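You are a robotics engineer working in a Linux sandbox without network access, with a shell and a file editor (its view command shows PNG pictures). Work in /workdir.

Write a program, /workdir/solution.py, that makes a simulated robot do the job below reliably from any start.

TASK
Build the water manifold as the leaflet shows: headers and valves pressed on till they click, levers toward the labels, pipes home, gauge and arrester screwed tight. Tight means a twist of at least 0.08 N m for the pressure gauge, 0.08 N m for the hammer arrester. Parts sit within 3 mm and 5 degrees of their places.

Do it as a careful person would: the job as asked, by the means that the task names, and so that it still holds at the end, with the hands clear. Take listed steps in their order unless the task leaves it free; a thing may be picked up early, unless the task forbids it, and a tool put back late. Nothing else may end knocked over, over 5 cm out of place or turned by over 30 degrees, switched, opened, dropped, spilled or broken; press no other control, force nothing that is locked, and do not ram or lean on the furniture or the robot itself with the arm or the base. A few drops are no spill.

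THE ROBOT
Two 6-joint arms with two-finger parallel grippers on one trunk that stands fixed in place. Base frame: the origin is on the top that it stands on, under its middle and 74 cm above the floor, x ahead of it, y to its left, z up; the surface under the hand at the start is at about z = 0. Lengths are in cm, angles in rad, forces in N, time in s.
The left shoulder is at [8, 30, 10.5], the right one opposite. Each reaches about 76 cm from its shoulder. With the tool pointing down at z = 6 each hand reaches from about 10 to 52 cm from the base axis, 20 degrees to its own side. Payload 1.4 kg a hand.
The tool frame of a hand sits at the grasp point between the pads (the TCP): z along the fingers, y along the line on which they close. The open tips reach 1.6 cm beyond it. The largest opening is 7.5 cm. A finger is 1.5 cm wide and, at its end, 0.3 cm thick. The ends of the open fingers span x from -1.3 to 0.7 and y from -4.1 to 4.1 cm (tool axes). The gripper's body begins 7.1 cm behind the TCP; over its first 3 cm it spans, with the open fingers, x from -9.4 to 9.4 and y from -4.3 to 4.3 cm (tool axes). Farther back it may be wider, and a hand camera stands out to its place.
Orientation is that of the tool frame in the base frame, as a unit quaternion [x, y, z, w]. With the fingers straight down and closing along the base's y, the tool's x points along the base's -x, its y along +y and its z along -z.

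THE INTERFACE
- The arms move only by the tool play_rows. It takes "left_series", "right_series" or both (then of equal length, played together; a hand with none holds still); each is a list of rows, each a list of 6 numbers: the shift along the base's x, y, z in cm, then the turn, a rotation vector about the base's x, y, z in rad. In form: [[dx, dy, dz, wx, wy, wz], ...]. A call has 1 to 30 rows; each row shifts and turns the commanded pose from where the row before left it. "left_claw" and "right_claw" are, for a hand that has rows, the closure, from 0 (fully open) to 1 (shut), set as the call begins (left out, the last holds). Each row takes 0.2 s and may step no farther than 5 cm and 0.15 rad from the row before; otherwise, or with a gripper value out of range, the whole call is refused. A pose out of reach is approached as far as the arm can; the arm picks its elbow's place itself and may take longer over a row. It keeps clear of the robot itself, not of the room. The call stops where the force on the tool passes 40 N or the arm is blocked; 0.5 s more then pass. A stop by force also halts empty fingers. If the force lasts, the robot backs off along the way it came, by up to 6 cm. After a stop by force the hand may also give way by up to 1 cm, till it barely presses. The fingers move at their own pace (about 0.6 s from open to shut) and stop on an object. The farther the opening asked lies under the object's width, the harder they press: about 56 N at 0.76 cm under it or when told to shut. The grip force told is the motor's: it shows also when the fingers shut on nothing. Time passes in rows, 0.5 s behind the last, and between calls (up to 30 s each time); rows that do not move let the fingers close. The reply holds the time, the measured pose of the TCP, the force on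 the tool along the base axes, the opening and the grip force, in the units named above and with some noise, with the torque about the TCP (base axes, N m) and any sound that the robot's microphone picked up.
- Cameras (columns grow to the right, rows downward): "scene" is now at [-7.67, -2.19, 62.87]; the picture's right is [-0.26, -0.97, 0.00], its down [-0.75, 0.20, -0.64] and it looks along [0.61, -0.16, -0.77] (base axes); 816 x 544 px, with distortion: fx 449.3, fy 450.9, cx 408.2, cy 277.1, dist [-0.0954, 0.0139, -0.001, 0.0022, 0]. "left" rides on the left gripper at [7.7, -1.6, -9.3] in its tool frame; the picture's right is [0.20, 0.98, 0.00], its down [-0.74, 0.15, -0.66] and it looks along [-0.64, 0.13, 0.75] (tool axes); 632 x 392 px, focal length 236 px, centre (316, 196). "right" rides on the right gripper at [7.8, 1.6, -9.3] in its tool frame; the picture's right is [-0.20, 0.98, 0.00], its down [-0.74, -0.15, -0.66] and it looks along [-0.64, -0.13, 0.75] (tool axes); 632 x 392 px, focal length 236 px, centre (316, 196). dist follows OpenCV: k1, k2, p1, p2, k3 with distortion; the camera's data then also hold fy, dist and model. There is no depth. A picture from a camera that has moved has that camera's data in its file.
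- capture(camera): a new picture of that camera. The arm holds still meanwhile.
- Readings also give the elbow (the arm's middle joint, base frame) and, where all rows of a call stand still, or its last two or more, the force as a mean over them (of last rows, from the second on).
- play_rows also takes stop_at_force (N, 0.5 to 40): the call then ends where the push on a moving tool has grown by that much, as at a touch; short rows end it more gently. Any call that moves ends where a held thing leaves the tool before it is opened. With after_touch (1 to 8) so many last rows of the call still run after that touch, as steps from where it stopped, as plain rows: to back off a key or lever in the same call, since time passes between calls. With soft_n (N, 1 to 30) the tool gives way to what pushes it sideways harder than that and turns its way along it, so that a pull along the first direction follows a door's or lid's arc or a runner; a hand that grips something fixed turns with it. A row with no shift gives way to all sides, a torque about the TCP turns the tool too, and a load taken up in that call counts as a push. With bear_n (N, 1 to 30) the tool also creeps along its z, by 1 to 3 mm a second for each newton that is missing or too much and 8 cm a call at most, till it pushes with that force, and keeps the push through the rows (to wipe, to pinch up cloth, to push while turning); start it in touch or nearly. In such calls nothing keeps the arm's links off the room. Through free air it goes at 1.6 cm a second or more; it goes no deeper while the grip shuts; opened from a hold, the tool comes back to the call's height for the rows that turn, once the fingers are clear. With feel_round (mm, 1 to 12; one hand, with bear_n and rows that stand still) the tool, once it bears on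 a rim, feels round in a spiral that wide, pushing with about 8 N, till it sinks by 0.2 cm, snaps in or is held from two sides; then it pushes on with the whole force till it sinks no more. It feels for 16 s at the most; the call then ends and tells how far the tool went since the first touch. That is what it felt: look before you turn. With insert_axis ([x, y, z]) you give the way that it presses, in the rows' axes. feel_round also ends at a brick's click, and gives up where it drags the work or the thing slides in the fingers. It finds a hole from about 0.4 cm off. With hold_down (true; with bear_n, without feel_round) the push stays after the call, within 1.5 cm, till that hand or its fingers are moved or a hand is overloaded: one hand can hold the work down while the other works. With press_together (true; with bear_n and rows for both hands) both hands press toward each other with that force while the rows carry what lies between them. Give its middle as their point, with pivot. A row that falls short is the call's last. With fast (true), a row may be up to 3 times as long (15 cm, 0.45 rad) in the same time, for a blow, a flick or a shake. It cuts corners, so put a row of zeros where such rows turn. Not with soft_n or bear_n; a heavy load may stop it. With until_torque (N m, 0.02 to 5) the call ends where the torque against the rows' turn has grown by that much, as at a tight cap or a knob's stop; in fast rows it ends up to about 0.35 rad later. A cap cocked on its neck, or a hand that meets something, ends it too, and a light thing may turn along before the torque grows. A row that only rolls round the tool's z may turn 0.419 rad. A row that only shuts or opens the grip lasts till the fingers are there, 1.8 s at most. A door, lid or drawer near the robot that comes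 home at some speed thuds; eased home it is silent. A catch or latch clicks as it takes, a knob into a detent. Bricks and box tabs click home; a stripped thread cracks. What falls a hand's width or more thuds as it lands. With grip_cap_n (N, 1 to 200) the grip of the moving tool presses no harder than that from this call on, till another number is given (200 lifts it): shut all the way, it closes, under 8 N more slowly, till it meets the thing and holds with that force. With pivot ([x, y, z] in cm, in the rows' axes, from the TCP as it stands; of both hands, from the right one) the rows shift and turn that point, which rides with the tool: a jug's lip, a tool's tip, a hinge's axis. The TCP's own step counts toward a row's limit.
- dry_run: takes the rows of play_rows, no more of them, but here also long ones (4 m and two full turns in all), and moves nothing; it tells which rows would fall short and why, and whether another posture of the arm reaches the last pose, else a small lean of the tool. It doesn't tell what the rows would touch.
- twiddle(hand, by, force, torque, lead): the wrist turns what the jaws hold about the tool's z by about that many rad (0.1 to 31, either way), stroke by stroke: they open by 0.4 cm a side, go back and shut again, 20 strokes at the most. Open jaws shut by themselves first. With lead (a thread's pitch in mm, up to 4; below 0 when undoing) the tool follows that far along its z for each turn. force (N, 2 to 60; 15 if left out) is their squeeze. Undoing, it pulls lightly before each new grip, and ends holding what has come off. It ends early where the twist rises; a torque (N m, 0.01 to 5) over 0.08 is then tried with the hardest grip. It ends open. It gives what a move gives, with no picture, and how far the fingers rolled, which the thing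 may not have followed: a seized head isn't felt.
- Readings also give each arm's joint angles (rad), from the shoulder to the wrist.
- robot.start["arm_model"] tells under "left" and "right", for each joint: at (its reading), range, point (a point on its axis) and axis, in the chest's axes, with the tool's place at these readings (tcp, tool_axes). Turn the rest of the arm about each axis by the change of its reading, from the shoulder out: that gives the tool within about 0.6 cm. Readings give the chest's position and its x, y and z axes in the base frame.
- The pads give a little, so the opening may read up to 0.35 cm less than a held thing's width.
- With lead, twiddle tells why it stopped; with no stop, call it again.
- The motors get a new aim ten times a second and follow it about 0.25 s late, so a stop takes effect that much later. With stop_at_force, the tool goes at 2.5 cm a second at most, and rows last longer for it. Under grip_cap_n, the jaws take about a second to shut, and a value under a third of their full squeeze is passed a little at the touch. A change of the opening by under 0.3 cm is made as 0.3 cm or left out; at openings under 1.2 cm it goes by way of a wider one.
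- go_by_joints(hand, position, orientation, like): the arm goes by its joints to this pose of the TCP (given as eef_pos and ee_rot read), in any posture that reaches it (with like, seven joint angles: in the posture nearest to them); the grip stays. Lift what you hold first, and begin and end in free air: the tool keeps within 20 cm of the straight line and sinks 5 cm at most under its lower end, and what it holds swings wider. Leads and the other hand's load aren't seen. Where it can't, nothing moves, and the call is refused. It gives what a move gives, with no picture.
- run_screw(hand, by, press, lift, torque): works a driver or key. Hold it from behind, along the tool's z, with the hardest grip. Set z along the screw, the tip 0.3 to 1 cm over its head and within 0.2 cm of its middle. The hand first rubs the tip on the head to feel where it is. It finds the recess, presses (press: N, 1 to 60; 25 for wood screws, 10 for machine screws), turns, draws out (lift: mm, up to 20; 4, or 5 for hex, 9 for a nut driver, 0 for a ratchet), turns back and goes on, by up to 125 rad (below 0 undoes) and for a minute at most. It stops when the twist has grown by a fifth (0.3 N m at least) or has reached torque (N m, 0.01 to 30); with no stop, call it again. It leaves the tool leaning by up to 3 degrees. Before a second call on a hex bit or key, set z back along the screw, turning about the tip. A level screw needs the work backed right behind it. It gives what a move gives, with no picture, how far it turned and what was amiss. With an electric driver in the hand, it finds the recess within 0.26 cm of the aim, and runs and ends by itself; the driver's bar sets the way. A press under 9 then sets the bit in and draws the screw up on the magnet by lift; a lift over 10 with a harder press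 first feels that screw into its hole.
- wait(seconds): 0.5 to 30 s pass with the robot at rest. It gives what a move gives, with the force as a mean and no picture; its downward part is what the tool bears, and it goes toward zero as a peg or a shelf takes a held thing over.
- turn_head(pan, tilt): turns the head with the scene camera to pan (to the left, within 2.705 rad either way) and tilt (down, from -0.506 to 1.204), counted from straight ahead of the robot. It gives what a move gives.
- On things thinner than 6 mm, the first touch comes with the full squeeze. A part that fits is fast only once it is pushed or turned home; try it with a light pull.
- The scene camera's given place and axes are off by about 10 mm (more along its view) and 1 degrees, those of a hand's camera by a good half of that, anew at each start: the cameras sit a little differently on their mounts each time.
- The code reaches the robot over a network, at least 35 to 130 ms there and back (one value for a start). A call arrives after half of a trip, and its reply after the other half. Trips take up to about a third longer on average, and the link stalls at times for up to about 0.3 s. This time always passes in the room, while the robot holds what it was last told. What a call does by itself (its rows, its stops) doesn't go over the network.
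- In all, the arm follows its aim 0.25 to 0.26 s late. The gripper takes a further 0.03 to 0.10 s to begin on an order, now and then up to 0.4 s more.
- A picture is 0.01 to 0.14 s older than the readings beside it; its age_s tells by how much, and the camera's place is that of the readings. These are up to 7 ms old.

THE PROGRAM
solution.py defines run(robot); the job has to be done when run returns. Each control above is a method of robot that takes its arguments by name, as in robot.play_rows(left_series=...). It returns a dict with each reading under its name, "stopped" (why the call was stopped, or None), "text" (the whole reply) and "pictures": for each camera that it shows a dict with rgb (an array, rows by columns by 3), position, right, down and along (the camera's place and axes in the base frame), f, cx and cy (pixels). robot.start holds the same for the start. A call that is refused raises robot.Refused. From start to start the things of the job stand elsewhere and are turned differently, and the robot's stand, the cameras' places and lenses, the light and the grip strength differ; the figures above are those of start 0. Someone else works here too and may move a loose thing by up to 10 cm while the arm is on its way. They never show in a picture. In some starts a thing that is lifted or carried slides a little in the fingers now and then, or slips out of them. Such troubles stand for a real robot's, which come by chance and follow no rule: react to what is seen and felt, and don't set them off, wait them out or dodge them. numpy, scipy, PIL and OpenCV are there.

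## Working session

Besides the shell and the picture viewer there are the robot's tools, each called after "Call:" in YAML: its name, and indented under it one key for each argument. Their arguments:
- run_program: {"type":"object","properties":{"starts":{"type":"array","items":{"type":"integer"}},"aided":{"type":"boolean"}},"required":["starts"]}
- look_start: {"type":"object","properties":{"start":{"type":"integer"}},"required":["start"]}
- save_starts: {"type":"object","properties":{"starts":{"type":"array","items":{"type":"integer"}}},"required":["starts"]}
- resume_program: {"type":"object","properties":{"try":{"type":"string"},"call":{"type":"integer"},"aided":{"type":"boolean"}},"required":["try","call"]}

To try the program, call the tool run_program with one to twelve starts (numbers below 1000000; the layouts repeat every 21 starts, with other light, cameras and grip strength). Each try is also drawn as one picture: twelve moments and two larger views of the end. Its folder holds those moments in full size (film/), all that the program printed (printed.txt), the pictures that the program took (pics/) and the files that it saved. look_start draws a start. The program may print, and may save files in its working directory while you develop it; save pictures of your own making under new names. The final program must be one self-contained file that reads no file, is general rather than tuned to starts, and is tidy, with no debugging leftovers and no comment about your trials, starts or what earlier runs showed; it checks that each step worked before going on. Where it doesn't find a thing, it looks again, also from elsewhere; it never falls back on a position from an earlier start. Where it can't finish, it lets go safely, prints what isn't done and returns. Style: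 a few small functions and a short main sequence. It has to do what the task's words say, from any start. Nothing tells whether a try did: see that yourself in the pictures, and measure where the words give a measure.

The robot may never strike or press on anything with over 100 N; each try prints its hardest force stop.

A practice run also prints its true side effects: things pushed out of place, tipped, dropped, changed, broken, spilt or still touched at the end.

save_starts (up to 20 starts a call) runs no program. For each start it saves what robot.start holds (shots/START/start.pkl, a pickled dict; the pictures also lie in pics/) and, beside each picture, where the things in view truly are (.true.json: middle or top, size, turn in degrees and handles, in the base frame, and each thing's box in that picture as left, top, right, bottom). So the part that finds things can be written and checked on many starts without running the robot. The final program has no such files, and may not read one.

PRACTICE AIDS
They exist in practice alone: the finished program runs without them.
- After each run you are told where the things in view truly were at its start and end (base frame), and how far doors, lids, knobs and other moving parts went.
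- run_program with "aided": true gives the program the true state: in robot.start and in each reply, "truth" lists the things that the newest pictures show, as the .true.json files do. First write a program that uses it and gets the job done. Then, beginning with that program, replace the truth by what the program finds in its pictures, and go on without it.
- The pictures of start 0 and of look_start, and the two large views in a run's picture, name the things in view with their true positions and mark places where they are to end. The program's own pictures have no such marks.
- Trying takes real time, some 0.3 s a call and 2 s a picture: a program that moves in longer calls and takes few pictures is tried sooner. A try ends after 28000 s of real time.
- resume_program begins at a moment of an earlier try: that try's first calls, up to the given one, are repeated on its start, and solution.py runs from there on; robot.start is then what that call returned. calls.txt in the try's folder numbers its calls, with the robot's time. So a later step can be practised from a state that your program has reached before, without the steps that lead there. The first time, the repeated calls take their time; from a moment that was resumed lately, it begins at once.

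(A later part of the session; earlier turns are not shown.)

Call:
run_program:
  starts: [0,1]
  aided: true

```text
start 0: the program ran to its end; ended at 147 s after 57 calls; force stops 0; side effects: pipe hot is still touched; picture: runs/010_start0/film.png
truly, at the start (base frame, cm): blue plastic pipe middle [40.8, -35.0, 5.4], turned -90.0 degrees; blue plastic pipe middle [40.8, -41.0, 5.4], turned -90.0 degrees; blue plastic pipe middle [40.8, -47.0, 5.4], turned -90.0 degrees; white plastic pipe middle [47.8, -35.0, 5.4], turned -90.0 degrees; red plastic pipe middle [47.8, -41.0, 5.4], turned -90.0 degrees; red plastic pipe middle [47.8, -47.0, 5.4], turned -90.0 degrees; cold water header middle [36.1, 13.5, 3.7], turned 0.0 degrees; pressure gauge middle [22.3, 29.5, 3.2], turned -96.0 degrees; blue lever valve middle [21.6, -54.6, 1.7], turned -124.0 degrees; blue lever valve middle [16.9, -18.8, 1.6], turned -99.0 degrees; blue lever valve middle [14.7, -55.0, 1.1], turned 141.0 degrees; blue lever valve middle [31.3, -34.0, 4.3], turned -90.0 degrees; hot water header middle [36.1, 20.5, 3.7], turned 0.0 degrees; hammer arrester middle [40.2, 27.1, 2.2], turned -16.0 degrees; red lever valve middle [40.3, -55.6, 1.7], turned -135.0 degrees; red lever valve middle [34.4, -41.4, 2.0], turned -19.0 degrees
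truly, at the end (base frame, cm): blue plastic pipe middle [40.8, -35.0, 5.4], turned -90.0 degrees; blue plastic pipe middle [40.8, -41.0, 5.4], turned -90.0 degrees; blue plastic pipe middle [40.8, -47.0, 5.4], turned -90.0 degrees; white plastic pipe middle [47.8, -35.0, 5.4], turned -90.0 degrees; red plastic pipe middle [47.8, -41.0, 5.4], turned -90.0 degrees; red plastic pipe middle [47.8, -47.0, 5.4], turned -90.0 degrees; cold water header middle [36.1, 13.5, 3.7], turned 0.0 degrees; blue lever valve middle [21.6, -54.6, 1.7], turned -124.0 degrees; blue lever valve middle [16.9, -18.8, 1.6], turned -99.0 degrees; blue lever valve middle [14.7, -55.0, 1.1], turned 141.0 degrees; blue lever valve middle [31.3, -34.0, 4.3], turned -90.0 degrees; hot water header middle [42.8, -3.1, 6.2], turned -89.0 degrees; red lever valve middle [40.3, -55.6, 1.7], turned -135.0 degrees; red lever valve middle [34.4, -41.4, 2.0], turned -19.0 degrees; manifold mounting plate middle [36.3, -10.0, 2.7], turned -90.0 degrees; plumbing parts board middle [36.3, -10.0, 1.4], turned -90.0 degrees
the hot water header has slipped

start 1: the program ran to its end; ended at 1450 s after 717 calls; force stops 0; side effects: none; picture: runs/010_start1/film.png
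truly, at the start (base frame, cm): blue plastic pipe middle [40.8, -35.0, 5.4], turned -90.0 degrees; blue plastic pipe middle [40.8, -41.0, 5.4], turned -90.0 degrees; blue plastic pipe middle [40.8, -47.0, 5.4], turned -90.0 degrees; white plastic pipe middle [47.8, -35.0, 5.4], turned -90.0 degrees; red plastic pipe middle [47.8, -41.0, 5.4], turned -90.0 degrees; red plastic pipe middle [47.8, -47.0, 5.4], turned -90.0 degrees; cold water header middle [36.1, 13.5, 3.7], turned 0.0 degrees; pressure gauge middle [23.2, 28.1, 3.2], turned 112.0 degrees; blue lever valve middle [14.5, -53.8, 1.1], turned -149.0 degrees; blue lever valve middle [14.4, -19.5, 1.1], turned -106.0 degrees; blue lever valve middle [24.8, -50.6, 2.0], turned 62.0 degrees; blue lever valve middle [47.4, -30.9, 2.0], turned -87.0 degrees; hot water header middle [36.1, 20.5, 3.7], turned 0.0 degrees; hammer arrester middle [47.3, 31.3, 2.2], turned -50.0 degrees; red lever valve middle [33.8, -42.4, 2.0], turned 133.0 degrees; red lever valve middle [47.1, -57.5, 1.3], turned -42.0 degrees
truly, at the end (base frame, cm): blue plastic pipe middle [32.9, -12.1, 6.3], turned -149.0 degrees; blue plastic pipe middle [29.8, -6.2, 2.6], turned 122.0 degrees; blue plastic pipe middle [32.8, -6.5, 6.3], turned -80.0 degrees; white plastic pipe middle [33.1, -17.5, 6.3], turned -90.0 degrees; red plastic pipe middle [37.3, -2.8, 2.6], turned 55.0 degrees; red plastic pipe middle [52.0, 1.3, 1.7], turned -28.0 degrees; cold water header middle [36.5, 12.3, 3.7], turned -1.0 degrees; pressure gauge middle [22.6, -16.7, 3.2], turned -78.0 degrees; blue lever valve middle [14.5, -53.8, 1.1], turned -149.0 degrees; blue lever valve middle [14.2, -20.4, 1.1], turned -105.0 degrees; blue lever valve middle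 [14.7, -41.5, 1.7], turned -74.0 degrees; blue lever valve middle [47.4, -30.9, 2.0], turned -87.0 degrees; hot water header middle [42.8, -4.0, 4.6], turned -90.0 degrees; hammer arrester middle [48.3, 30.3, 2.2], turned -50.0 degrees; red lever valve middle [14.5, -4.6, 1.1], turned -91.0 degrees; red lever valve middle [47.1, -57.5, 1.3], turned -42.0 degrees
the fingers missed the cold water header
the fingers missed the cold water header
the fingers missed the cold water header
the fingers missed the cold water header
the fingers missed the hammer arrester
the fingers missed the hammer arrester
the fingers missed the hammer arrester
the fingers missed the hammer arrester
no pressure gauge can be gripped
no pressure gauge can be gripped
no pressure gauge can be gripped
no pressure gauge can be gripped
no pressure gauge can be gripped
the fingers missed the red lever valve
the fingers missed the red lever valve
the fingers missed the red lever valve
the fingers missed the red lever valve
the fingers missed the red lever valve
the fingers missed the red lever valve
the fingers missed the blue lever valve
the fingers missed the blue lever valve
the fingers missed the blue lever valve
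the fingers missed the blue lever valve
the fingers missed the blue lever valve
the fingers missed the blue lever valve
the fingers missed the blue lever valve
the blue lever valve isn't where it was
the fingers missed the blue lever valve
the fingers missed the blue lever valve
the fingers missed the blue lever valve
the fingers missed the blue lever valve
the fingers missed the blue lever valve
no place to look from
no place to look from
no place to look from
no place to look from
```

```bash
cd /workdir; ls; wc -l src/* dev/hooks.py; ls runs/010_start1 | head -30; wc runs/010_start*/log.txt
```

```text
__pycache__
dev
pics
runs
shots
solution.py
src
start0
v
   74 src/10_math.py
   47 src/15_kin.py
  106 src/20_body.py
  114 src/30_kit.py
  157 src/40_view.py
  137 src/45_find.py
  124 src/50_arm.py
   19 src/55_seats.py
  220 src/60_bench.py
  147 src/70_plan.py
  146 src/80_steps.py
   35 src/90_main.py
   61 dev/hooks.py
 1387 total
calls.txt
film
film.png
log.txt
pics
printed.txt
solution.py
view002.pkl
view005.pkl
view006.pkl
view007.pkl
view008.pkl
view009.pkl
view010.pkl
view011.pkl
view012.pkl
view013.pkl
view014.pkl
view015.pkl
view016.pkl
view017.pkl
view018.pkl
view019.pkl
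view020.pkl
view021.pkl
view022.pkl
view023.pkl
view024.pkl
view025.pkl
view026.pkl
   68  1370  7490 runs/010_start0/log.txt
  749 13275 70852 runs/010_start1/log.txt
  817 14645 78342 total
```

```bash
cd /workdir; cat src/10_math.py src/15_kin.py src/20_body.py src/30_kit.py
```

```text
"""Builds the kitchen water manifold. Lengths are in cm and angles in rad; poses are 4 x 4 matrices."""
from dataclasses import dataclass
from functools import cached_property, lru_cache
from itertools import product
from types import SimpleNamespace

import cv2
import numpy as np
from scipy.optimize import least_squares
from scipy.spatial import ConvexHull
from scipy.spatial.transform import Rotation

# ---------------------------------------------------------------- poses

EX, EY, EZ = np.eye(3)
HERE = np.eye(4)
DEG = np.pi / 180
norm = np.linalg.norm


def unit(v):
    v = np.asarray(v, float)
    return v / (norm(v) + 1e-12)


def rot(v):
    a = norm(v) + 1e-12
    x, y, z = np.asarray(v) / a
    K = np.array([[0, -z, y], [z, 0, -x], [-y, x, 0]])
    return np.eye(3) + np.sin(a) * K + (1 - np.cos(a)) * K @ K


def rotvec(R):
    return Rotation.from_matrix(R).as_rotvec()


def pose(R, p=(0, 0, 0)):
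    T = np.eye(4)
    T[:3, :3], T[:3, 3] = R, p
    return T


def shift(p):
    return pose(np.eye(3), p)


def turn(v, about=(0, 0, 0)):
    R = rot(v)
    return pose(R, about - R @ about)


def inv(T):
    return pose(T[:3, :3].T, -T[:3, :3].T @ T[:3, 3])


def apply(T, pts):
    return np.asarray(pts, float) @ T[:3, :3].T + T[:3, 3]


def frame(p, z, x):
    """The pose at p with this z axis, and its x axis as near to x as can be."""
    z = unit(z)
    x = unit(x - z * np.dot(x, z))
    return pose(np.column_stack([x, np.cross(z, x), z]), p)


def step_between(A, B):
    return np.r_[B[:3, 3] - A[:3, 3], rotvec(B[:3, :3] @ A[:3, :3].T)]


def angle(a, b):
    return np.arccos(np.clip(np.dot(unit(a), unit(b)), -1, 1))


# ---------------------------------------------------------------- kinematics

SIDE = {"left": -1.0, "right": 1.0}
Q_LOW = np.array([-2.583, -1.536, 0.035, -1.536, 0.035, -2.059])
Q_HIGH = np.array([3.019, 2.059, 3.054, 1.536, 3.107, 2.059])
UPPER, FORE, FORE_BEND = 26.4, np.hypot(24.5, 6.0), np.arctan2(6.0, 24.5)
WRIST, DOWN = np.array([-4.4, 0, -16.63]), np.diag([-1.0, 1.0, -1.0])


def links(hand, q):
    """The tool's pose, and the places of shoulder, elbow, fourth joint and wrist."""
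    s = SIDE[hand]
    R1 = rot(EZ * s * q[0])
    shoulder = np.array([6.0, -30 * s, 10.5]) + 2 * R1[:, 0]
    elbow = shoulder + UPPER * R1 @ (np.sin(q[1]), 0, np.cos(q[1]))
    fourth = elbow + FORE * R1 @ (np.sin(q[1] + q[2] - FORE_BEND), 0, np.cos(q[1] + q[2] - FORE_BEND))
    R4 = R1 @ rot(EY * (q[1] + q[2] + q[3] - np.pi))
    wrist = fourth - 7.4 * R4[:, 2]
    R = R4 @ rot(-EX * s * (q[4] - np.pi / 2)) @ rot(-EZ * s * q[5]) @ DOWN
    return pose(R, wrist - R @ WRIST), (shoulder, elbow, fourth, wrist)


def forward(hand, q):
    return links(hand, q)[0]


def inverse(hand, T):
    """The joint angles for a tool pose, or for an array of them; nan where it is out of reach."""
    s, R = SIDE[hand], T[..., :3, :3] @ DOWN
    x, y, z = np.moveaxis(T[..., :3, :3] @ WRIST + T[..., :3, 3] - (6.0, -30 * s, 10.5), -1, 0)
    yaw = np.arctan2(y, x)
    cos, sin = np.cos(yaw)[..., None], np.sin(yaw)[..., None]
    ahead, aside = cos * R[..., 0, :] + sin * R[..., 1, :], cos * R[..., 1, :] - sin * R[..., 0, :]
    pitch, lean = np.arctan2(ahead[..., 2], R[..., 2, 2]), np.arcsin(np.clip(aside[..., 2], -1, 1))
    u, v = np.hypot(x, y) - 2 + 7.4 * np.sin(pitch), z + 7.4 * np.cos(pitch)
    c = (u * u + v * v - UPPER ** 2 - FORE ** 2) / (2 * UPPER * FORE)
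    bend = np.arccos(np.where(abs(c) < 1, c, np.nan))
    q2, q3 = np.arctan2(u, v) - np.arctan2(FORE * np.sin(bend), UPPER + FORE * c), bend + FORE_BEND
    roll = np.arctan2(aside[..., 0], aside[..., 1])
    return np.stack([s * yaw, q2, q3, pitch + np.pi - q2 - q3, np.pi / 2 + s * lean, -s * roll], -1)


def leeway(q):
    """How far postures are from the joints' limits and from a stretched elbow."""
    return np.nan_to_num(np.minimum(np.minimum(q - Q_LOW, Q_HIGH - q).min(-1), q[..., 2] - FORE_BEND - 0.25), nan=-9)


# ---------------------------------------------------------------- shapes

# Each colour as (lightness, warmth, greenness); the last one stands for any background.
COLOURS = {"brass": (0, 1, 0.55), "copper": (0, 1, -0.48), "red": (0, 1, -1.4), "blue": (0, -0.5, -0.15),
           "wood": (0, 0.55, 0), "grey": (0, 0, 0), "white": (0.35, 0.15, 0), "dark": (-0.35, 0.1, 0),
           "cream": (0.3, 0.28, 0.14), "any": (0, 0.4, 0)}
BRASS, COPPER, RED, BLUE, WOOD, GREY, WHITE, DARK, CREAM, ANY = range(len(COLOURS))
SHADES = np.array(list(COLOURS.values()), np.float32)
ALONG_X, ALONG_Y = turn(90 * DEG * EY), turn(-90 * DEG * EX)


def lathe(outline, T=HERE, sides=24):
    """Corners of a round solid with this (radius, height) outline."""
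    a = (np.arange(sides) + 0.5) * 2 * np.pi / sides
    k = 2 / (1 + np.cos(np.pi / sides))
    return apply(T, np.vstack([np.c_[k * r * np.cos(a), k * r * np.sin(a), 0 * a + z] for r, z in outline]))


def rod(r, z0, z1, T=HERE, sides=24):
    return lathe([(r, z0), (r, z1)], T, sides)


def box(x, y, z, bevel=0.0):
    lo, hi = np.array([x, y, z], float).T
    signs = np.array(list(product((-1, 1), repeat=3)))
    cuts = bevel * (1 - np.eye(3)) if bevel else [0.0]
    return np.vstack([(lo + hi) / 2 + signs * ((hi - lo) / 2 - cut) for cut in cuts])


class Body:
    """A rigid thing made of convex solids, each given as (colour, corners)."""

    def __init__(self, solids):
        self.solids = solids
        self.colour = np.array([c for c, _ in solids])
        self.verts = np.vstack([p for _, p in solids])
        planes, edges, first, v0, f0 = [], [], [], 0, 0
        for k, (_, pts) in enumerate(solids):
            hull = ConvexHull(pts)
            eq, face = np.unique(hull.equations.round(5), axis=0, return_inverse=True)
            face = face.ravel()
            i, j = np.nonzero(face[:, None] < face[hull.neighbors])
            edges.append(np.c_[hull.simplices[i, (j + 1) % 3] + v0, hull.simplices[i, (j + 2) % 3] + v0,
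                               face[i] + f0, face[hull.neighbors[i, j]] + f0, 0 * i + k])
            planes.append(eq)
            first.append(f0)
            v0, f0 = v0 + len(pts), f0 + len(eq)
        self.planes, self.edges = np.vstack(planes).astype(np.float32), np.vstack(edges)
        self.first = np.array(first)
        self.lo, self.hi = self.verts.min(0), self.verts.max(0)
        self.mid = (self.lo + self.hi) / 2

    def cast(self, eye, rays):
        """For each ray, how far along it the body begins (inf if it misses) and with which solid."""
        far, solid = np.full(len(rays), np.inf), np.zeros(len(rays), int)
        a, b = (self.lo - eye) / (rays + 1e-12), (self.hi - eye) / (rays + 1e-12)
        near = np.maximum(np.minimum(a, b).max(1), 0) <= np.maximum(a, b).min(1)
        if near.any():
            slope = np.float32(rays[near]) @ self.planes[:, :3].T + np.float32(1e-12)
            t = -np.float32(self.planes[:, :3] @ eye + self.planes[:, 3]) / slope
            enter = np.maximum.reduceat(np.where(slope < 0, t, 0), self.first, axis=1)
            leave = np.minimum.reduceat(np.where(slope > 0, t, np.inf), self.first, axis=1)
            enter[enter >= leave] = np.inf
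            far[near], solid[near] = enter.min(1), enter.argmin(1)
        return far, solid

    def gap(self, pts, within=3.0):
        """About how far points lie outside the body; beyond 'within', its bounding box stands for it."""
        gap = norm(np.maximum(np.maximum(self.lo - pts, pts - self.hi), 0), axis=1)
        near = gap < within
        if near.any():
            d = np.float32(pts[near]) @ self.planes[:, :3].T + self.planes[:, 3]
            gap[near] = np.maximum.reduceat(d, self.first, axis=1).min(1)
        return gap

    @cached_property
    def wire(self):
        """Points along the edges, about half a centimetre apart."""
        a, b = self.verts[self.edges[:, 0]], self.verts[self.edges[:, 1]]
        pts = np.vstack([self.verts] + [np.linspace(p, q, int(norm(q - p) / 0.6) + 2) for p, q in zip(a, b)])
        return pts[np.unique((pts / 0.4).round(), axis=0, return_index=True)[1]]

    def rim(self, eye, spacing):
        """Points on the solids' outlines as seen from eye, with their edges."""
        facing = self.planes[:, :3] @ eye + self.planes[:, 3] > 0
        edges = self.edges[facing[self.edges[:, 2]] != facing[self.edges[:, 3]]]
        a, b = self.verts[edges[:, 0]], self.verts[edges[:, 1]]
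        span = norm(np.cross(a - eye, b - eye), axis=1) / norm(a - eye, axis=1) / norm(b - eye, axis=1) + 1e-9
        ends = np.cumsum(span)
        at = np.arange(spacing / 2, span.sum() - 1e-6, spacing)
        k = np.searchsorted(ends, at)
        return b[k] + (a - b)[k] * ((ends[k] - at) / span[k])[:, None], edges[k]


def clearance(things, scene, enough=3.0):
    """About the smallest gap between two scenes, each a list of (body, pose); 'enough' if it is wider."""
    least = enough
    for (a, A), (b, B) in product(things, scene):
        for p, q, T in ((a, b, inv(B) @ A), (b, a, inv(A) @ B)):
            pts = apply(T, p.verts)
            if max((pts.min(0) - q.hi).max(), (q.lo - pts.max(0)).max()) > least:
                break
            least = min(least, q.gap(apply(T, p.wire), max(least, 0.01)).min())
    return least


# ---------------------------------------------------------------- the kit
# A part's frame has its origin under the part and is turned as the part sits on the plate: x away from the
# labels, y toward the inlets. The plate's frame has its origin in the middle of its top.

PITCH = 5.5
BOARD_TOP, PLATE_TOP = 0.9, 1.8
COLD_ROW, HOT_ROW, FIRST_OUTLET = -3.5, 6.5, 8.8
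RACK_HOLES = [(x, y, BOARD_TOP - PLATE_TOP) for x in (4.5, 11.5) for y in (-25, -31, -37)]


def stud_at(outlets):
    return -PITCH * (outlets - 1) - 6.3


def header_body(band, outlets):
    axis, stud = shift(1.6 * EZ) @ ALONG_Y, stud_at(outlets)
    solids = [(COPPER, rod(1.4, stud + 4.6, 2.8, axis)), (band, rod(1.4, stud + 3.0, stud + 4.6, axis)),
              (COPPER, rod(1.4, stud + 1.4, stud + 3.0, axis)), (COPPER, rod(1.1, 5.6, 7.6, axis)),
              (BRASS, box((-1.6, 1.6), (2.8, 5.6), (0, 3.2), 0.2)),
              (BRASS, box((-1.6, 1.6), (stud - 1.4, stud + 1.4), (0, 3.2), 0.2)),
              (BRASS, rod(0.47, 3.2, 4.35, shift(stud * EY), 16))]
    for k in range(outlets):
        at = shift(-PITCH * k * EY)
        solids += [(COPPER, lathe([(0.78, 3.35), (0.78, 5.5), (0.68, 5.6)], at, 16)), (COPPER, rod(1, 2, 3.35, at, 16))]
    return Body(solids)


def valve_body(lever):
    return Body([(WHITE, rod(1.15, 0, 0.3)), (WHITE, rod(1.15, 6.5, 6.8)),
                 (BRASS, rod(1.16, 0.3, 2.4)), (BRASS, rod(1.16, 4.4, 6.5)),
                 (BRASS, lathe([(1.0, 2.4), (1.1, 3.4), (1.0, 4.4)], sides=16)),
                 (BRASS, rod(0.5, -1.8, -0.9, shift(3.4 * EZ) @ ALONG_X, 12)),
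                 (lever, box((-2.22, -1.8), (-0.7, 0.7), (2.7, 6.4), 0.12))])


def plate_body():
    def label(colour, x, y, height, width):
        return colour, box((x - height / 2, x + height / 2), (y - width / 2, y + width / 2), (-0.01, 0.005))

    solids = [(GREY, box((-10, 10), (-18, 18), (-0.4, 0)))]
    for row, outlets, colour in ((COLD_ROW, 4, BLUE), (HOT_ROW, 2, RED)):
        stud = FIRST_OUTLET + stud_at(outlets)
        solids += [label(CREAM, row - 3.8, FIRST_OUTLET - PITCH * k, 1.85, 4.65) for k in range(outlets)]
        solids += [label(colour, row - 3.8, stud, 2.0, 5.0)]
        prong = [(1.45, 0), (1.95, 0), (1.45, 2.13), (1.7, 2.72), (1.95, 2.72)]
        for y, side in product((FIRST_OUTLET + 2.2, stud + 2.0), (-1, 1)):
            solids.append((WHITE, np.array([(row + side * x, y + b, z) for x, z in prong for b in (-0.58, 0.58)])))
    return Body(solids)


def fixture_bodies():
    """What comes with the plate, in its frame: table, board, pipe rack, pegs and leaflet."""
    top = BOARD_TOP - PLATE_TOP
    pegs = [(x, y) for x in (-12.5, -5) for y in (-24, -31, -38)] + [(-6, 38), (6, 38)]
    leaflet = [(x, y, z) for x, z in ((17.6, -PLATE_TOP), (30, 26), (42, -PLATE_TOP)) for y in (-21, 21)]
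    return [Body([solid]) for solid in (
        (WOOD, box((-46, 38), (-58, 58), (-6, -PLATE_TOP))), (WOOD, box((-17.5, 17.5), (-44, 44), (-PLATE_TOP, top))),
        (WOOD, box((2.5, 13.5), (-39.5, -22.5), (top, top + 1.8))), (WHITE, np.array(leaflet)),
        *((WOOD, rod(0.65, top, top + 1.0, shift((x, y, 0)), 8)) for x, y in pegs))]


@lru_cache(None)
def finger_body(width):
    """The fingers and the palm, in the tool's frame."""
    levels = ((1.6, 0, 0.3, -0.43), (-0.74, 0.03, 0.66, -2.37), (-5.2, 0.42, 2.45, -6.7), (-6.1, 0.45, 2.45, -7.7))
    solids = []
    for side in (-1, 1):
        rings = [[(x, side * (width / 2 + y), z) for x in (0.7, back) for y in ys] for z, *ys, back in levels]
        solids += [(DARK, np.array(a + b)) for a, b in zip(rings, rings[1:])]
    return Body(solids + [(ANY, box((-9.4, 0.75), (-width / 2 - 2.5, -width / 2 + 2.5), (-7.4, -6.2))),
                          (ANY, box((-9.4, -4), (width / 2 - 2.5, width / 2 + 2.5), (-7.4, -6.2))),
                          (ANY, box((-7.5, -1.2), (-4.9, 4.9), (-10.1, -7)))])


@lru_cache(None)
def hand_body(width):
    """All of the hand, with its camera and wrist."""
    return Body(finger_body(width).solids + [(ANY, box((6, 9.4), (-3.2, 3.2), (-13, -7.1))),
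                                             (ANY, box((-9.4, 9.4), (-4.3, 4.3), (-15, -10.1))),
                                             (ANY, rod(4, -20.5, -15, shift(WRIST[0] * EX), 8))])


@dataclass(eq=False)
class Kind:
    """A sort of part: its shape, the colour to look for, and the ways in which it may rest."""
    name: str
    family: str
    body: Body
    key: int
    rests: tuple
    round: bool = False


FIXTURES = fixture_bodies()
LINKS = [Body([(DARK, rod(4.2, -3.5, length + 3.5, sides=8))]) for length in (7, UPPER, FORE, 7.4)]
UPRIGHT, ON_END = HERE, turn(np.pi * EX)
HEADER_RESTS = (UPRIGHT, ALONG_X, inv(ALONG_X))
VALVE_RESTS = (turn(-13 * DEG * EY) @ ALONG_Y, turn(-167 * DEG * EY) @ ALONG_Y, UPRIGHT, ON_END)
NUT = (BRASS, rod(1.03, 0, 1.3))
PLATE = Kind("mounting plate", "plate", plate_body(), BLUE, (UPRIGHT,))
COLD = Kind("cold water header", "header", header_body(BLUE, 4), BLUE, HEADER_RESTS)
HOT = Kind("hot water header", "header", header_body(RED, 2), RED, HEADER_RESTS)
GAUGE = Kind("pressure gauge", "gauge", Body([
    (WHITE, rod(2.29, 4.5, 4.6, sides=36)), (DARK, rod(2.5, 2.4, 4.55, sides=36)), NUT,
    (BRASS, rod(0.52, 1.3, 2.4, sides=12))]), GREY, (UPRIGHT, ON_END, ALONG_X), True)
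ARRESTER = Kind("hammer arrester", "arrester", Body([
    (COPPER, lathe([(0.8, 1.3), (1.24, 2.0), (1.24, 8.45), (0.37, 9.4)])), NUT]), COPPER, (ALONG_X, UPRIGHT), True)
BLUE_VALVE, RED_VALVE = (Kind(name + " lever valve", "valve", valve_body(colour), BRASS, VALVE_RESTS)
                         for name, colour in (("blue", BLUE), ("red", RED)))
BLUE_PIPE, RED_PIPE, WHITE_PIPE = (
    Kind(name + " plastic pipe", "pipe", Body([(colour, rod(0.8, 0, 9))]), min(colour, GREY), (UPRIGHT, ALONG_X), True)
    for name, colour in (("blue", BLUE), ("red", RED), ("white", WHITE)))
```

```bash
cd /workdir; cat src/40_view.py src/45_find.py
```

```text
# ---------------------------------------------------------------- pictures
# A scene is a list of (body, pose).

class View:
    """An undistorted picture; T is the pose of its camera."""

    def __init__(self, pic):
        self.focal = np.array([pic["f"], pic.get("fy", pic["f"])])
        self.centre = np.array([pic["cx"] - 0.5, pic["cy"] - 0.5])
        rgb = np.ascontiguousarray(pic["rgb"])
        if "dist" in pic:
            K = np.vstack([np.c_[np.diag(self.focal), self.centre], EZ])
            rgb = cv2.undistort(rgb, K, np.asarray(pic["dist"], float))
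        self.rgb, self.size = np.float32(rgb), np.array(rgb.shape[1::-1])
        axes = np.column_stack([pic["right"], pic["down"], pic["along"]])
        self.T = pose(Rotation.from_matrix(axes).as_matrix(), pic["position"])

    def project(self, pts, T=HERE):
        c = apply(inv(self.T) @ T, pts)
        return c[..., :2] / np.maximum(c[..., 2:], 0.5) * self.focal + self.centre

    def rays(self, uv):
        return np.c_[(uv - self.centre) / self.focal, np.ones(len(uv))] @ self.T[:3, :3].T

    def on_level(self, uv, z):
        d = self.rays(uv)
        return self.T[:3, 3] + d * ((z - self.T[2, 3]) / np.minimum(d[:, 2], -1e-3))[:, None]

    def grid(self, step):
        return np.mgrid[step // 2:self.size[0]:step, step // 2:self.size[1]:step].reshape(2, -1).T

    def inside(self, uv, border=4):
        return ((uv > border) & (uv < self.size - 1 - border)).all(-1)

    def sample(self, image, uv):
        uv = np.clip(uv + 0.5, 0, self.size - 1).astype(int)
        return image[uv[..., 1], uv[..., 0]]

    def cast(self, scene, uv):
        """What these pixels should show: depth, number of the solid (0 on: of the first body) and colour."""
        rays, count = self.rays(uv), 0
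        far, solid, colour = np.full(len(uv), np.inf), np.full(len(uv), -1), np.full(len(uv), ANY)
        for body, T in scene:
            d, k = body.cast(apply(inv(T), self.T[:3, 3]), rays @ T[:3, :3])
            hit = d < far
            far[hit], solid[hit], colour[hit] = d[hit], count + k[hit], body.colour[k[hit]]
            count += len(body.solids)
        return far, solid, colour

    def balance(self, scene):
        """Works out shades that don't depend on the light, taking the wood and the plate as the standard."""
        mix = np.float32([[1 / 6] * 3, [1, 0, -1], [-2.34, 4, -1.66]])
        shade = cv2.transform(np.log(cv2.GaussianBlur(self.rgb, (0, 0), 0.6) + 10), mix)
        uv = self.grid(20)
        colour = self.cast(scene, uv)[2]
        known = (colour == WOOD) | (colour == GREY)
        shade -= np.median((self.sample(shade, uv) - SHADES[colour])[known if known.sum() > 20 else ...], 0)
        self.shade = np.clip(shade, np.float32([-9, -0.5, -1.4]), np.float32([9, 1, 0.56]))
        self.glint = np.clip((self.rgb.min(2) - 170) / 50, 0, 1)
        hues = np.vstack([SHADES[:GREY, 1:], [(0.15, 0)]]).astype(np.float32)
        self.hue = np.argmin([(self.shade[..., 1] - a) ** 2 + (self.shade[..., 2] - b) ** 2 for a, b in hues], 0)
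        return self

    def outline(self, body, T, others, spacing=3.0):
        """The visible points of a body's outline, with their normals and the colours on either side."""
        pts, edges = body.rim(apply(inv(T), self.T[:3, 3]), spacing / self.focal[0])
        uv, depth = self.project(pts, T), apply(inv(self.T) @ T, pts)[:, 2]
        ok = self.inside(uv) & (depth > 2)
        pts, edges, uv, depth = pts[ok], edges[ok], uv[ok], depth[ok]
        along = self.project(pts + 0.01 * (body.verts[edges[:, 1]] - body.verts[edges[:, 0]]), T) - uv
        out = self.project(pts + 0.01 * (body.planes[edges[:, 2], :3] + body.planes[edges[:, 3], :3]), T) - uv
        n = along[:, ::-1] * (1, -1)
        n *= (np.sign((n * out).sum(1)) / (norm(n, axis=1) + 1e-12))[:, None]
        far, solid, colour = (a.reshape(2, -1) for a in self.cast([(body, T), *others], np.r_[uv - 1.2 * n, uv + 1.2 * n]))
        ok = (solid[0] == edges[:, 4]) & (far[1] > depth - 0.3) & (colour[0] != colour[1])
        return SimpleNamespace(pts=pts[ok], uv=uv[ok], n=n[ok], inner=colour[0][ok], outer=colour[1][ok])

    def edges_near(self, line, reach):
        """How far along its normal the real edge lies from each outline point, and how clear it is."""
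        s, rows = np.arange(-reach - 3, reach + 3.01, 0.5), np.arange(len(line.uv))
        xy = np.float32(line.uv[:, None] + s[:, None] * line.n[:, None])
        aside = np.float32(line.n[:, None, ::-1] * (1, -1))

        def profile(image):
            return sum(cv2.remap(image, xy + k * aside, None, cv2.INTER_LINEAR, borderMode=cv2.BORDER_REPLICATE)
                       for k in (-1, 0, 1)) / 3

        def fall(f, w):
            c, n = np.cumsum(f, 1) - f / 2, f.shape[1]
            return (2 * c[:, 6:n - 6] - c[:, 6 - w:n - 6 - w] - c[:, 6 + w:n - 6 + w]) / w

        shade, shiny = profile(self.shade), (line.inner <= COPPER) & ~np.isin(line.outer, (WHITE, CREAM))
        shade += (SHADES[line.inner][:, None] - shade) * (profile(self.glint) * shiny[:, None])[..., None]
        contrast = SHADES[line.inner] - SHADES[line.outer]
        clear = (fall(shade, 5) * (contrast / norm(contrast, axis=1)[:, None])[:, None]).sum(2)
        s = s[6:-6]
        k = np.argmax(clear * np.exp(-0.5 * (s / reach) ** 2), 1)
        rgb = profile(self.rgb)
        sharp = (fall(rgb, 3) * fall(rgb, 6)[rows, k][:, None]).sum(2)
        j = np.clip(np.argmax(np.where(abs(np.arange(len(s)) - k[:, None]) <= 2, sharp, -1e9), 1), 1, len(s) - 2)
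        a, b, c = sharp[rows, j - 1], sharp[rows, j], sharp[rows, j + 1]
        return s[j] + 0.5 * np.clip(0.5 * (a - c) / np.minimum(a - 2 * b + c, -1e-6), -1, 1), clear[rows, k]


def fit(view, body, T, others, spread, reaches=(7, 4, 3, 2, 2), pivot=None, start=None):
    """Moves a body from T until its outline lies on the picture's edges. spread tells how far it may be from
    T (shifts and turns about pivot, in the view's frame). Returns the pose, the share of the outline that
    matches, and the number of outline points."""
    pivot = apply(T, body.mid) if pivot is None else pivot
    guess, T = T, T if start is None else start
    for reach in reaches:
        line = view.outline(body, T, others)
        if len(line.uv) < 8:
            return SimpleNamespace(T=T, match=0.0, count=0, info=np.zeros((6, 6)))
        offset, clear = view.edges_near(line, reach)
        pts = apply(T, line.pts)
        c = apply(inv(view.T), pts)
        slope = np.c_[line.n, -(line.n * c[:, :2]).sum(1) / c[:, 2]] * view.focal[0] / c[:, 2:] @ view.T[:3, :3].T
        moved = T @ inv(guess)
        J = np.c_[slope, np.cross(pts - apply(moved, pivot), slope)]
        gone = np.r_[apply(moved, pivot) - pivot, rotvec(moved[:3, :3])]
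        prior, x = np.diag((reach / np.asarray(spread)) ** 2), np.zeros(6)
        for width in (0.8, 0.6, 0.4, 0.3, 0.3):
            w = (clear > 0.1) / (1 + ((offset - J @ x) / (reach * width)) ** 2)
            info = J.T @ (w[:, None] * J)
            x = np.linalg.solve(info + prior, J.T @ (w * offset) - prior @ gone)
        T = shift(x[:3]) @ turn(x[3:], apply(moved, pivot)) @ T
    match = np.mean((abs(offset - J @ x) < 1.0) & (clear > 0.1))
    return SimpleNamespace(T=T, match=match, count=len(pts), info=info / reach ** 2)


def swings(view, body, T, others, reach, count):
    """The poses, swung about the camera by up to reach pixels, at which a body's outline matches best."""
    line = view.outline(body, T, others, 5.0)
    if len(line.uv) < 8:
        return [T]
    shade, shifts = cv2.GaussianBlur(view.shade, (0, 0), 1.3), np.mgrid[-reach:reach + 1:2, -reach:reach + 1:2]
    shifts = shifts.reshape(2, -1).T
    contrast = SHADES[line.inner] - SHADES[line.outer]
    inner, outer = (view.sample(shade, line.uv + side * line.n + shifts[:, None]) for side in (-2.5, 2.5))
    score = np.clip(((inner - outer) * contrast / norm(contrast, axis=1)[:, None]).sum(2), -0.2, 0.4).mean(1)
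    found, middle = [], line.uv.mean(0)
    for _ in range(count):
        best = shifts[score.argmax()]
        a, b = (unit(ray) for ray in view.rays(np.array([middle, middle + best])))
        found.append(turn(np.cross(a, b), view.T[:3, 3]) @ T)
        score[abs(shifts - best).max(1) < 7] = -9
    return found


def track(view, body, T, others, spread, reach=20, pivot=None):
    """Like fit, for a body that may be well away from where it is expected in the picture."""
    starts = [T] + swings(view, body, T, others, reach, 3)
    fits = [fit(view, body, T, others, spread, pivot=pivot, start=start) for start in starts]
    return max(fits, key=lambda f: f.match * min(f.count, 40))


# ---------------------------------------------------------------- finding parts

@dataclass(eq=False)
class Part:
    kind: Kind
    T: np.ndarray
    match: float = 1.0
    seen_close: bool = False

    @property
    def place(self):
        return apply(self.T, self.kind.body.mid)


@lru_cache(None)
def core_points(kind):
    """Points along the middle of each solid, with their hues."""
    pts, hues = [], []
    for colour, corners in kind.body.solids:
        lo, hi = corners.min(0), corners.max(0)
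        half = np.maximum((hi - lo) / 2 - max(0.5, (hi - lo).min() / 2), 0)
        axes = [np.linspace(-h, h, 1 + min(int(1.5 * h), 4)) if h > 0.7 else [0] for h in half]
        pts += [(lo + hi) / 2 + p for p in product(*axes)]
        hues += [min(colour, GREY)] * (len(pts) - len(hues))
    return np.array(pts), np.array(hues)


@lru_cache(None)
def stencil(kind, rest):
    """For a way of resting: the pose about an anchor of the key colour, the anchor's height, and marks
    (point, hue, weight) that tell where a hue should show and, by weights below zero, where it shouldn't."""
    pts, hues = core_points(kind)
    T = shift(-apply(kind.rests[rest], pts[hues == kind.key].mean(0))) @ kind.rests[rest]
    verts = apply(T, kind.body.verts)
    weights = 1 / np.sqrt(np.bincount(hues)[hues])
    a = np.arange(0, 2 * np.pi, np.pi / 6)
    ways = np.c_[np.cos(a), np.sin(a), 0 * a]
    level = verts[np.argmax(verts @ ways.T, 0)] * (1, 1, 0) + 0.9 * ways
    main = np.bincount(hues).argmax()
    marks = np.r_[apply(T, pts), level], np.r_[hues, [main] * 12], np.r_[weights / weights.sum(), [-0.06] * 12]
    return T, -verts[:, 2].min(), marks


def guesses(view, kind, seeds, ground, count):
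    """Rough poses of a kind whose marks agree with the picture, anchored at the seed pixels; the best first."""
    maps = np.stack([cv2.GaussianBlur(np.float32(view.hue == hue), (0, 0), 1.2) for hue in range(GREY + 1)], -1)
    found = []
    for rest, R in enumerate(kind.rests):
        T, height, (marks, hues, weights) = stencil(kind, rest)
        spots = view.on_level(seeds, BOARD_TOP + height)
        spots = view.on_level(seeds, ground(spots) + height)
        spots = spots[np.unique((spots / 0.5).round(), axis=0, return_index=True)[1]]
        steps = 1 if kind.round and abs(R[2, 2]) > 0.9 else max(24, int(3 * norm(kind.body.hi - kind.body.lo)))
        turns = [turn(EZ * 2 * np.pi * k / steps) for k in range(steps)]
        score = np.zeros((steps, len(spots)))
        for k, Z in enumerate(turns):
            uv = np.clip(view.project(spots[:, None] + apply(Z, marks)) + 0.5, 0, view.size - 1).astype(int)
            score[k] = maps[uv[..., 1], uv[..., 0], hues] @ weights
        for _ in range(count if len(spots) else 0):
            k, i = np.unravel_index(score.argmax(), score.shape)
            if score[k, i] < 0.25:
                break
            found.append((score[k, i], shift(spots[i]) @ turns[k] @ T))
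            alike = abs((np.arange(steps) - k + steps // 2) % steps - steps // 2) <= steps // 6
            score[np.ix_(alike, norm(spots - spots[i], axis=1) < 2.2)] = 0
    return found


def colour_match(view, part, others):
    """The pixels within a part's outline, and how well their hues agree with it, all colours counting alike."""
    uv = view.project(part.kind.body.verts, part.T)
    lo, hi = np.maximum(uv.min(0), 0), np.minimum(uv.max(0), view.size - 1)
    step = max(1.0, np.sqrt(np.prod(np.maximum(hi - lo, 0)) / 1200))
    uv = np.mgrid[lo[0]:hi[0]:step, lo[1]:hi[1]:step].reshape(2, -1).T
    _, solid, colour = view.cast([(part.kind.body, part.T), *others], uv)
    own = (solid >= 0) & (solid < len(part.kind.body.solids))
    if own.sum() < 10:
        return uv[own], 0.0
    hue, want = view.sample(view.hue, uv[own]), np.minimum(colour[own], GREY)
    lit = np.clip(view.sample(view.shade, uv[own])[:, 0] / (SHADES[colour[own], 0] * 0.5 + 1e-6), 0, 1)
    right = np.select([hue == want, (want <= COPPER) & (view.sample(view.glint, uv[own]) > 0.5),
                       (want + hue == COPPER + RED) & (hue * want > 0), (want == GREY) & (hue == WOOD)],
                      [np.where(colour[own] >= WHITE, lit, 1), 1, 0.6, 0.4])
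    weights = 1 / np.sqrt(np.bincount(colour[own])[colour[own]])
    unseen = {colour for colour, _ in part.kind.body.solids if colour in (RED, BLUE)} - set(want[right > 0])
    return uv[own], right @ weights / weights.sum() * (0.7 if unseen else 1)


def overlap(a, b):
    """Whether two parts would take up the same room."""
    return any((p.kind.body.gap(apply(inv(p.T) @ q.T, core_points(q.kind)[0]), 1.0) < 0.05).any()
               for p, q in ((a, b), (b, a)))


def alike(a, b):
    corners = box(*np.c_[a.kind.body.lo, a.kind.body.hi]) * (EZ if a.kind.round else 1)
    return a.kind is b.kind and norm(apply(a.T, corners) - apply(b.T, corners), axis=1).max() < 1.0


def find(view, kinds, others, ground, region, hints=(), count=8):
    """The parts of these kinds that a picture shows within region (a test for points), the clearest first.
    hints are parts that may be there."""
    uv, rough = view.grid(2), list(hints)
    uv = uv[region(view.on_level(uv, 3.0))]
    for key in sorted({kind.key for kind in kinds}):
        seeds = uv[view.sample(cv2.erode(np.uint8(view.hue == key), np.ones((2, 2))), uv) > 0]
        seeds = seeds[np.unique((view.on_level(seeds, 3.0) / 0.4).round(), axis=0, return_index=True)[1]]
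        seeds = seeds[np.isin(view.cast(others, seeds)[2], (WOOD, ANY) + (GREY,) * (key != GREY))]
        rough += [Part(kind, T, score) for kind in kinds if kind.key == key and len(seeds)
                  for score, T in guesses(view, kind, seeds, ground, count)]
    fitted = []
    for guess in sorted(rough, key=lambda p: -p.match - (p in hints)):
        if any(alike(guess, part) for part, *_ in fitted) or colour_match(view, guess, others)[1] < 0.3:
            continue
        size = norm(guess.kind.body.hi - guess.kind.body.lo)
        near = [(body, T) for body, T in others if hides(view, body, T, guess.place, size / 2 + 2)]
        f = fit(view, guess.kind.body, guess.T, near, (1.5, 1.5, 0.4, 1.5 / size, 1.5 / size, 0.4))
        if f.match > 0.4 and f.count > max(10, 0.4 * len(view.outline(guess.kind.body, f.T, []).uv)):
            part = Part(guess.kind, f.T)
            pixels, agreement = colour_match(view, part, near)
            part.match = f.match * agreement
            fitted.append((part, pixels, (part.match - (0.1 if guess in hints else 0.2)) * f.count ** 0.3))
    kept = []
    for part, pixels, _ in sorted(fitted, key=lambda f: -f[2]):
        taken = np.isfinite(view.cast([(p.kind.body, p.T) for p in kept], pixels)[0])
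        if part.match > 0.3 and taken.mean() < 0.4 and not any(overlap(part, other) for other in kept):
            kept.append(part)
    return kept


def hides(view, body, T, point, radius):
    """Whether a body may show in a picture within radius of a point."""
    eye, middle = view.T[:3, 3], apply(T, body.mid)
    spans = [np.arcsin(min(1.0, r / norm(p - eye))) for p, r in ((point, radius), (middle, norm(body.hi - body.mid)))]
    return max(spans) > 1.5 or angle(point - eye, middle - eye) < sum(spans)
```

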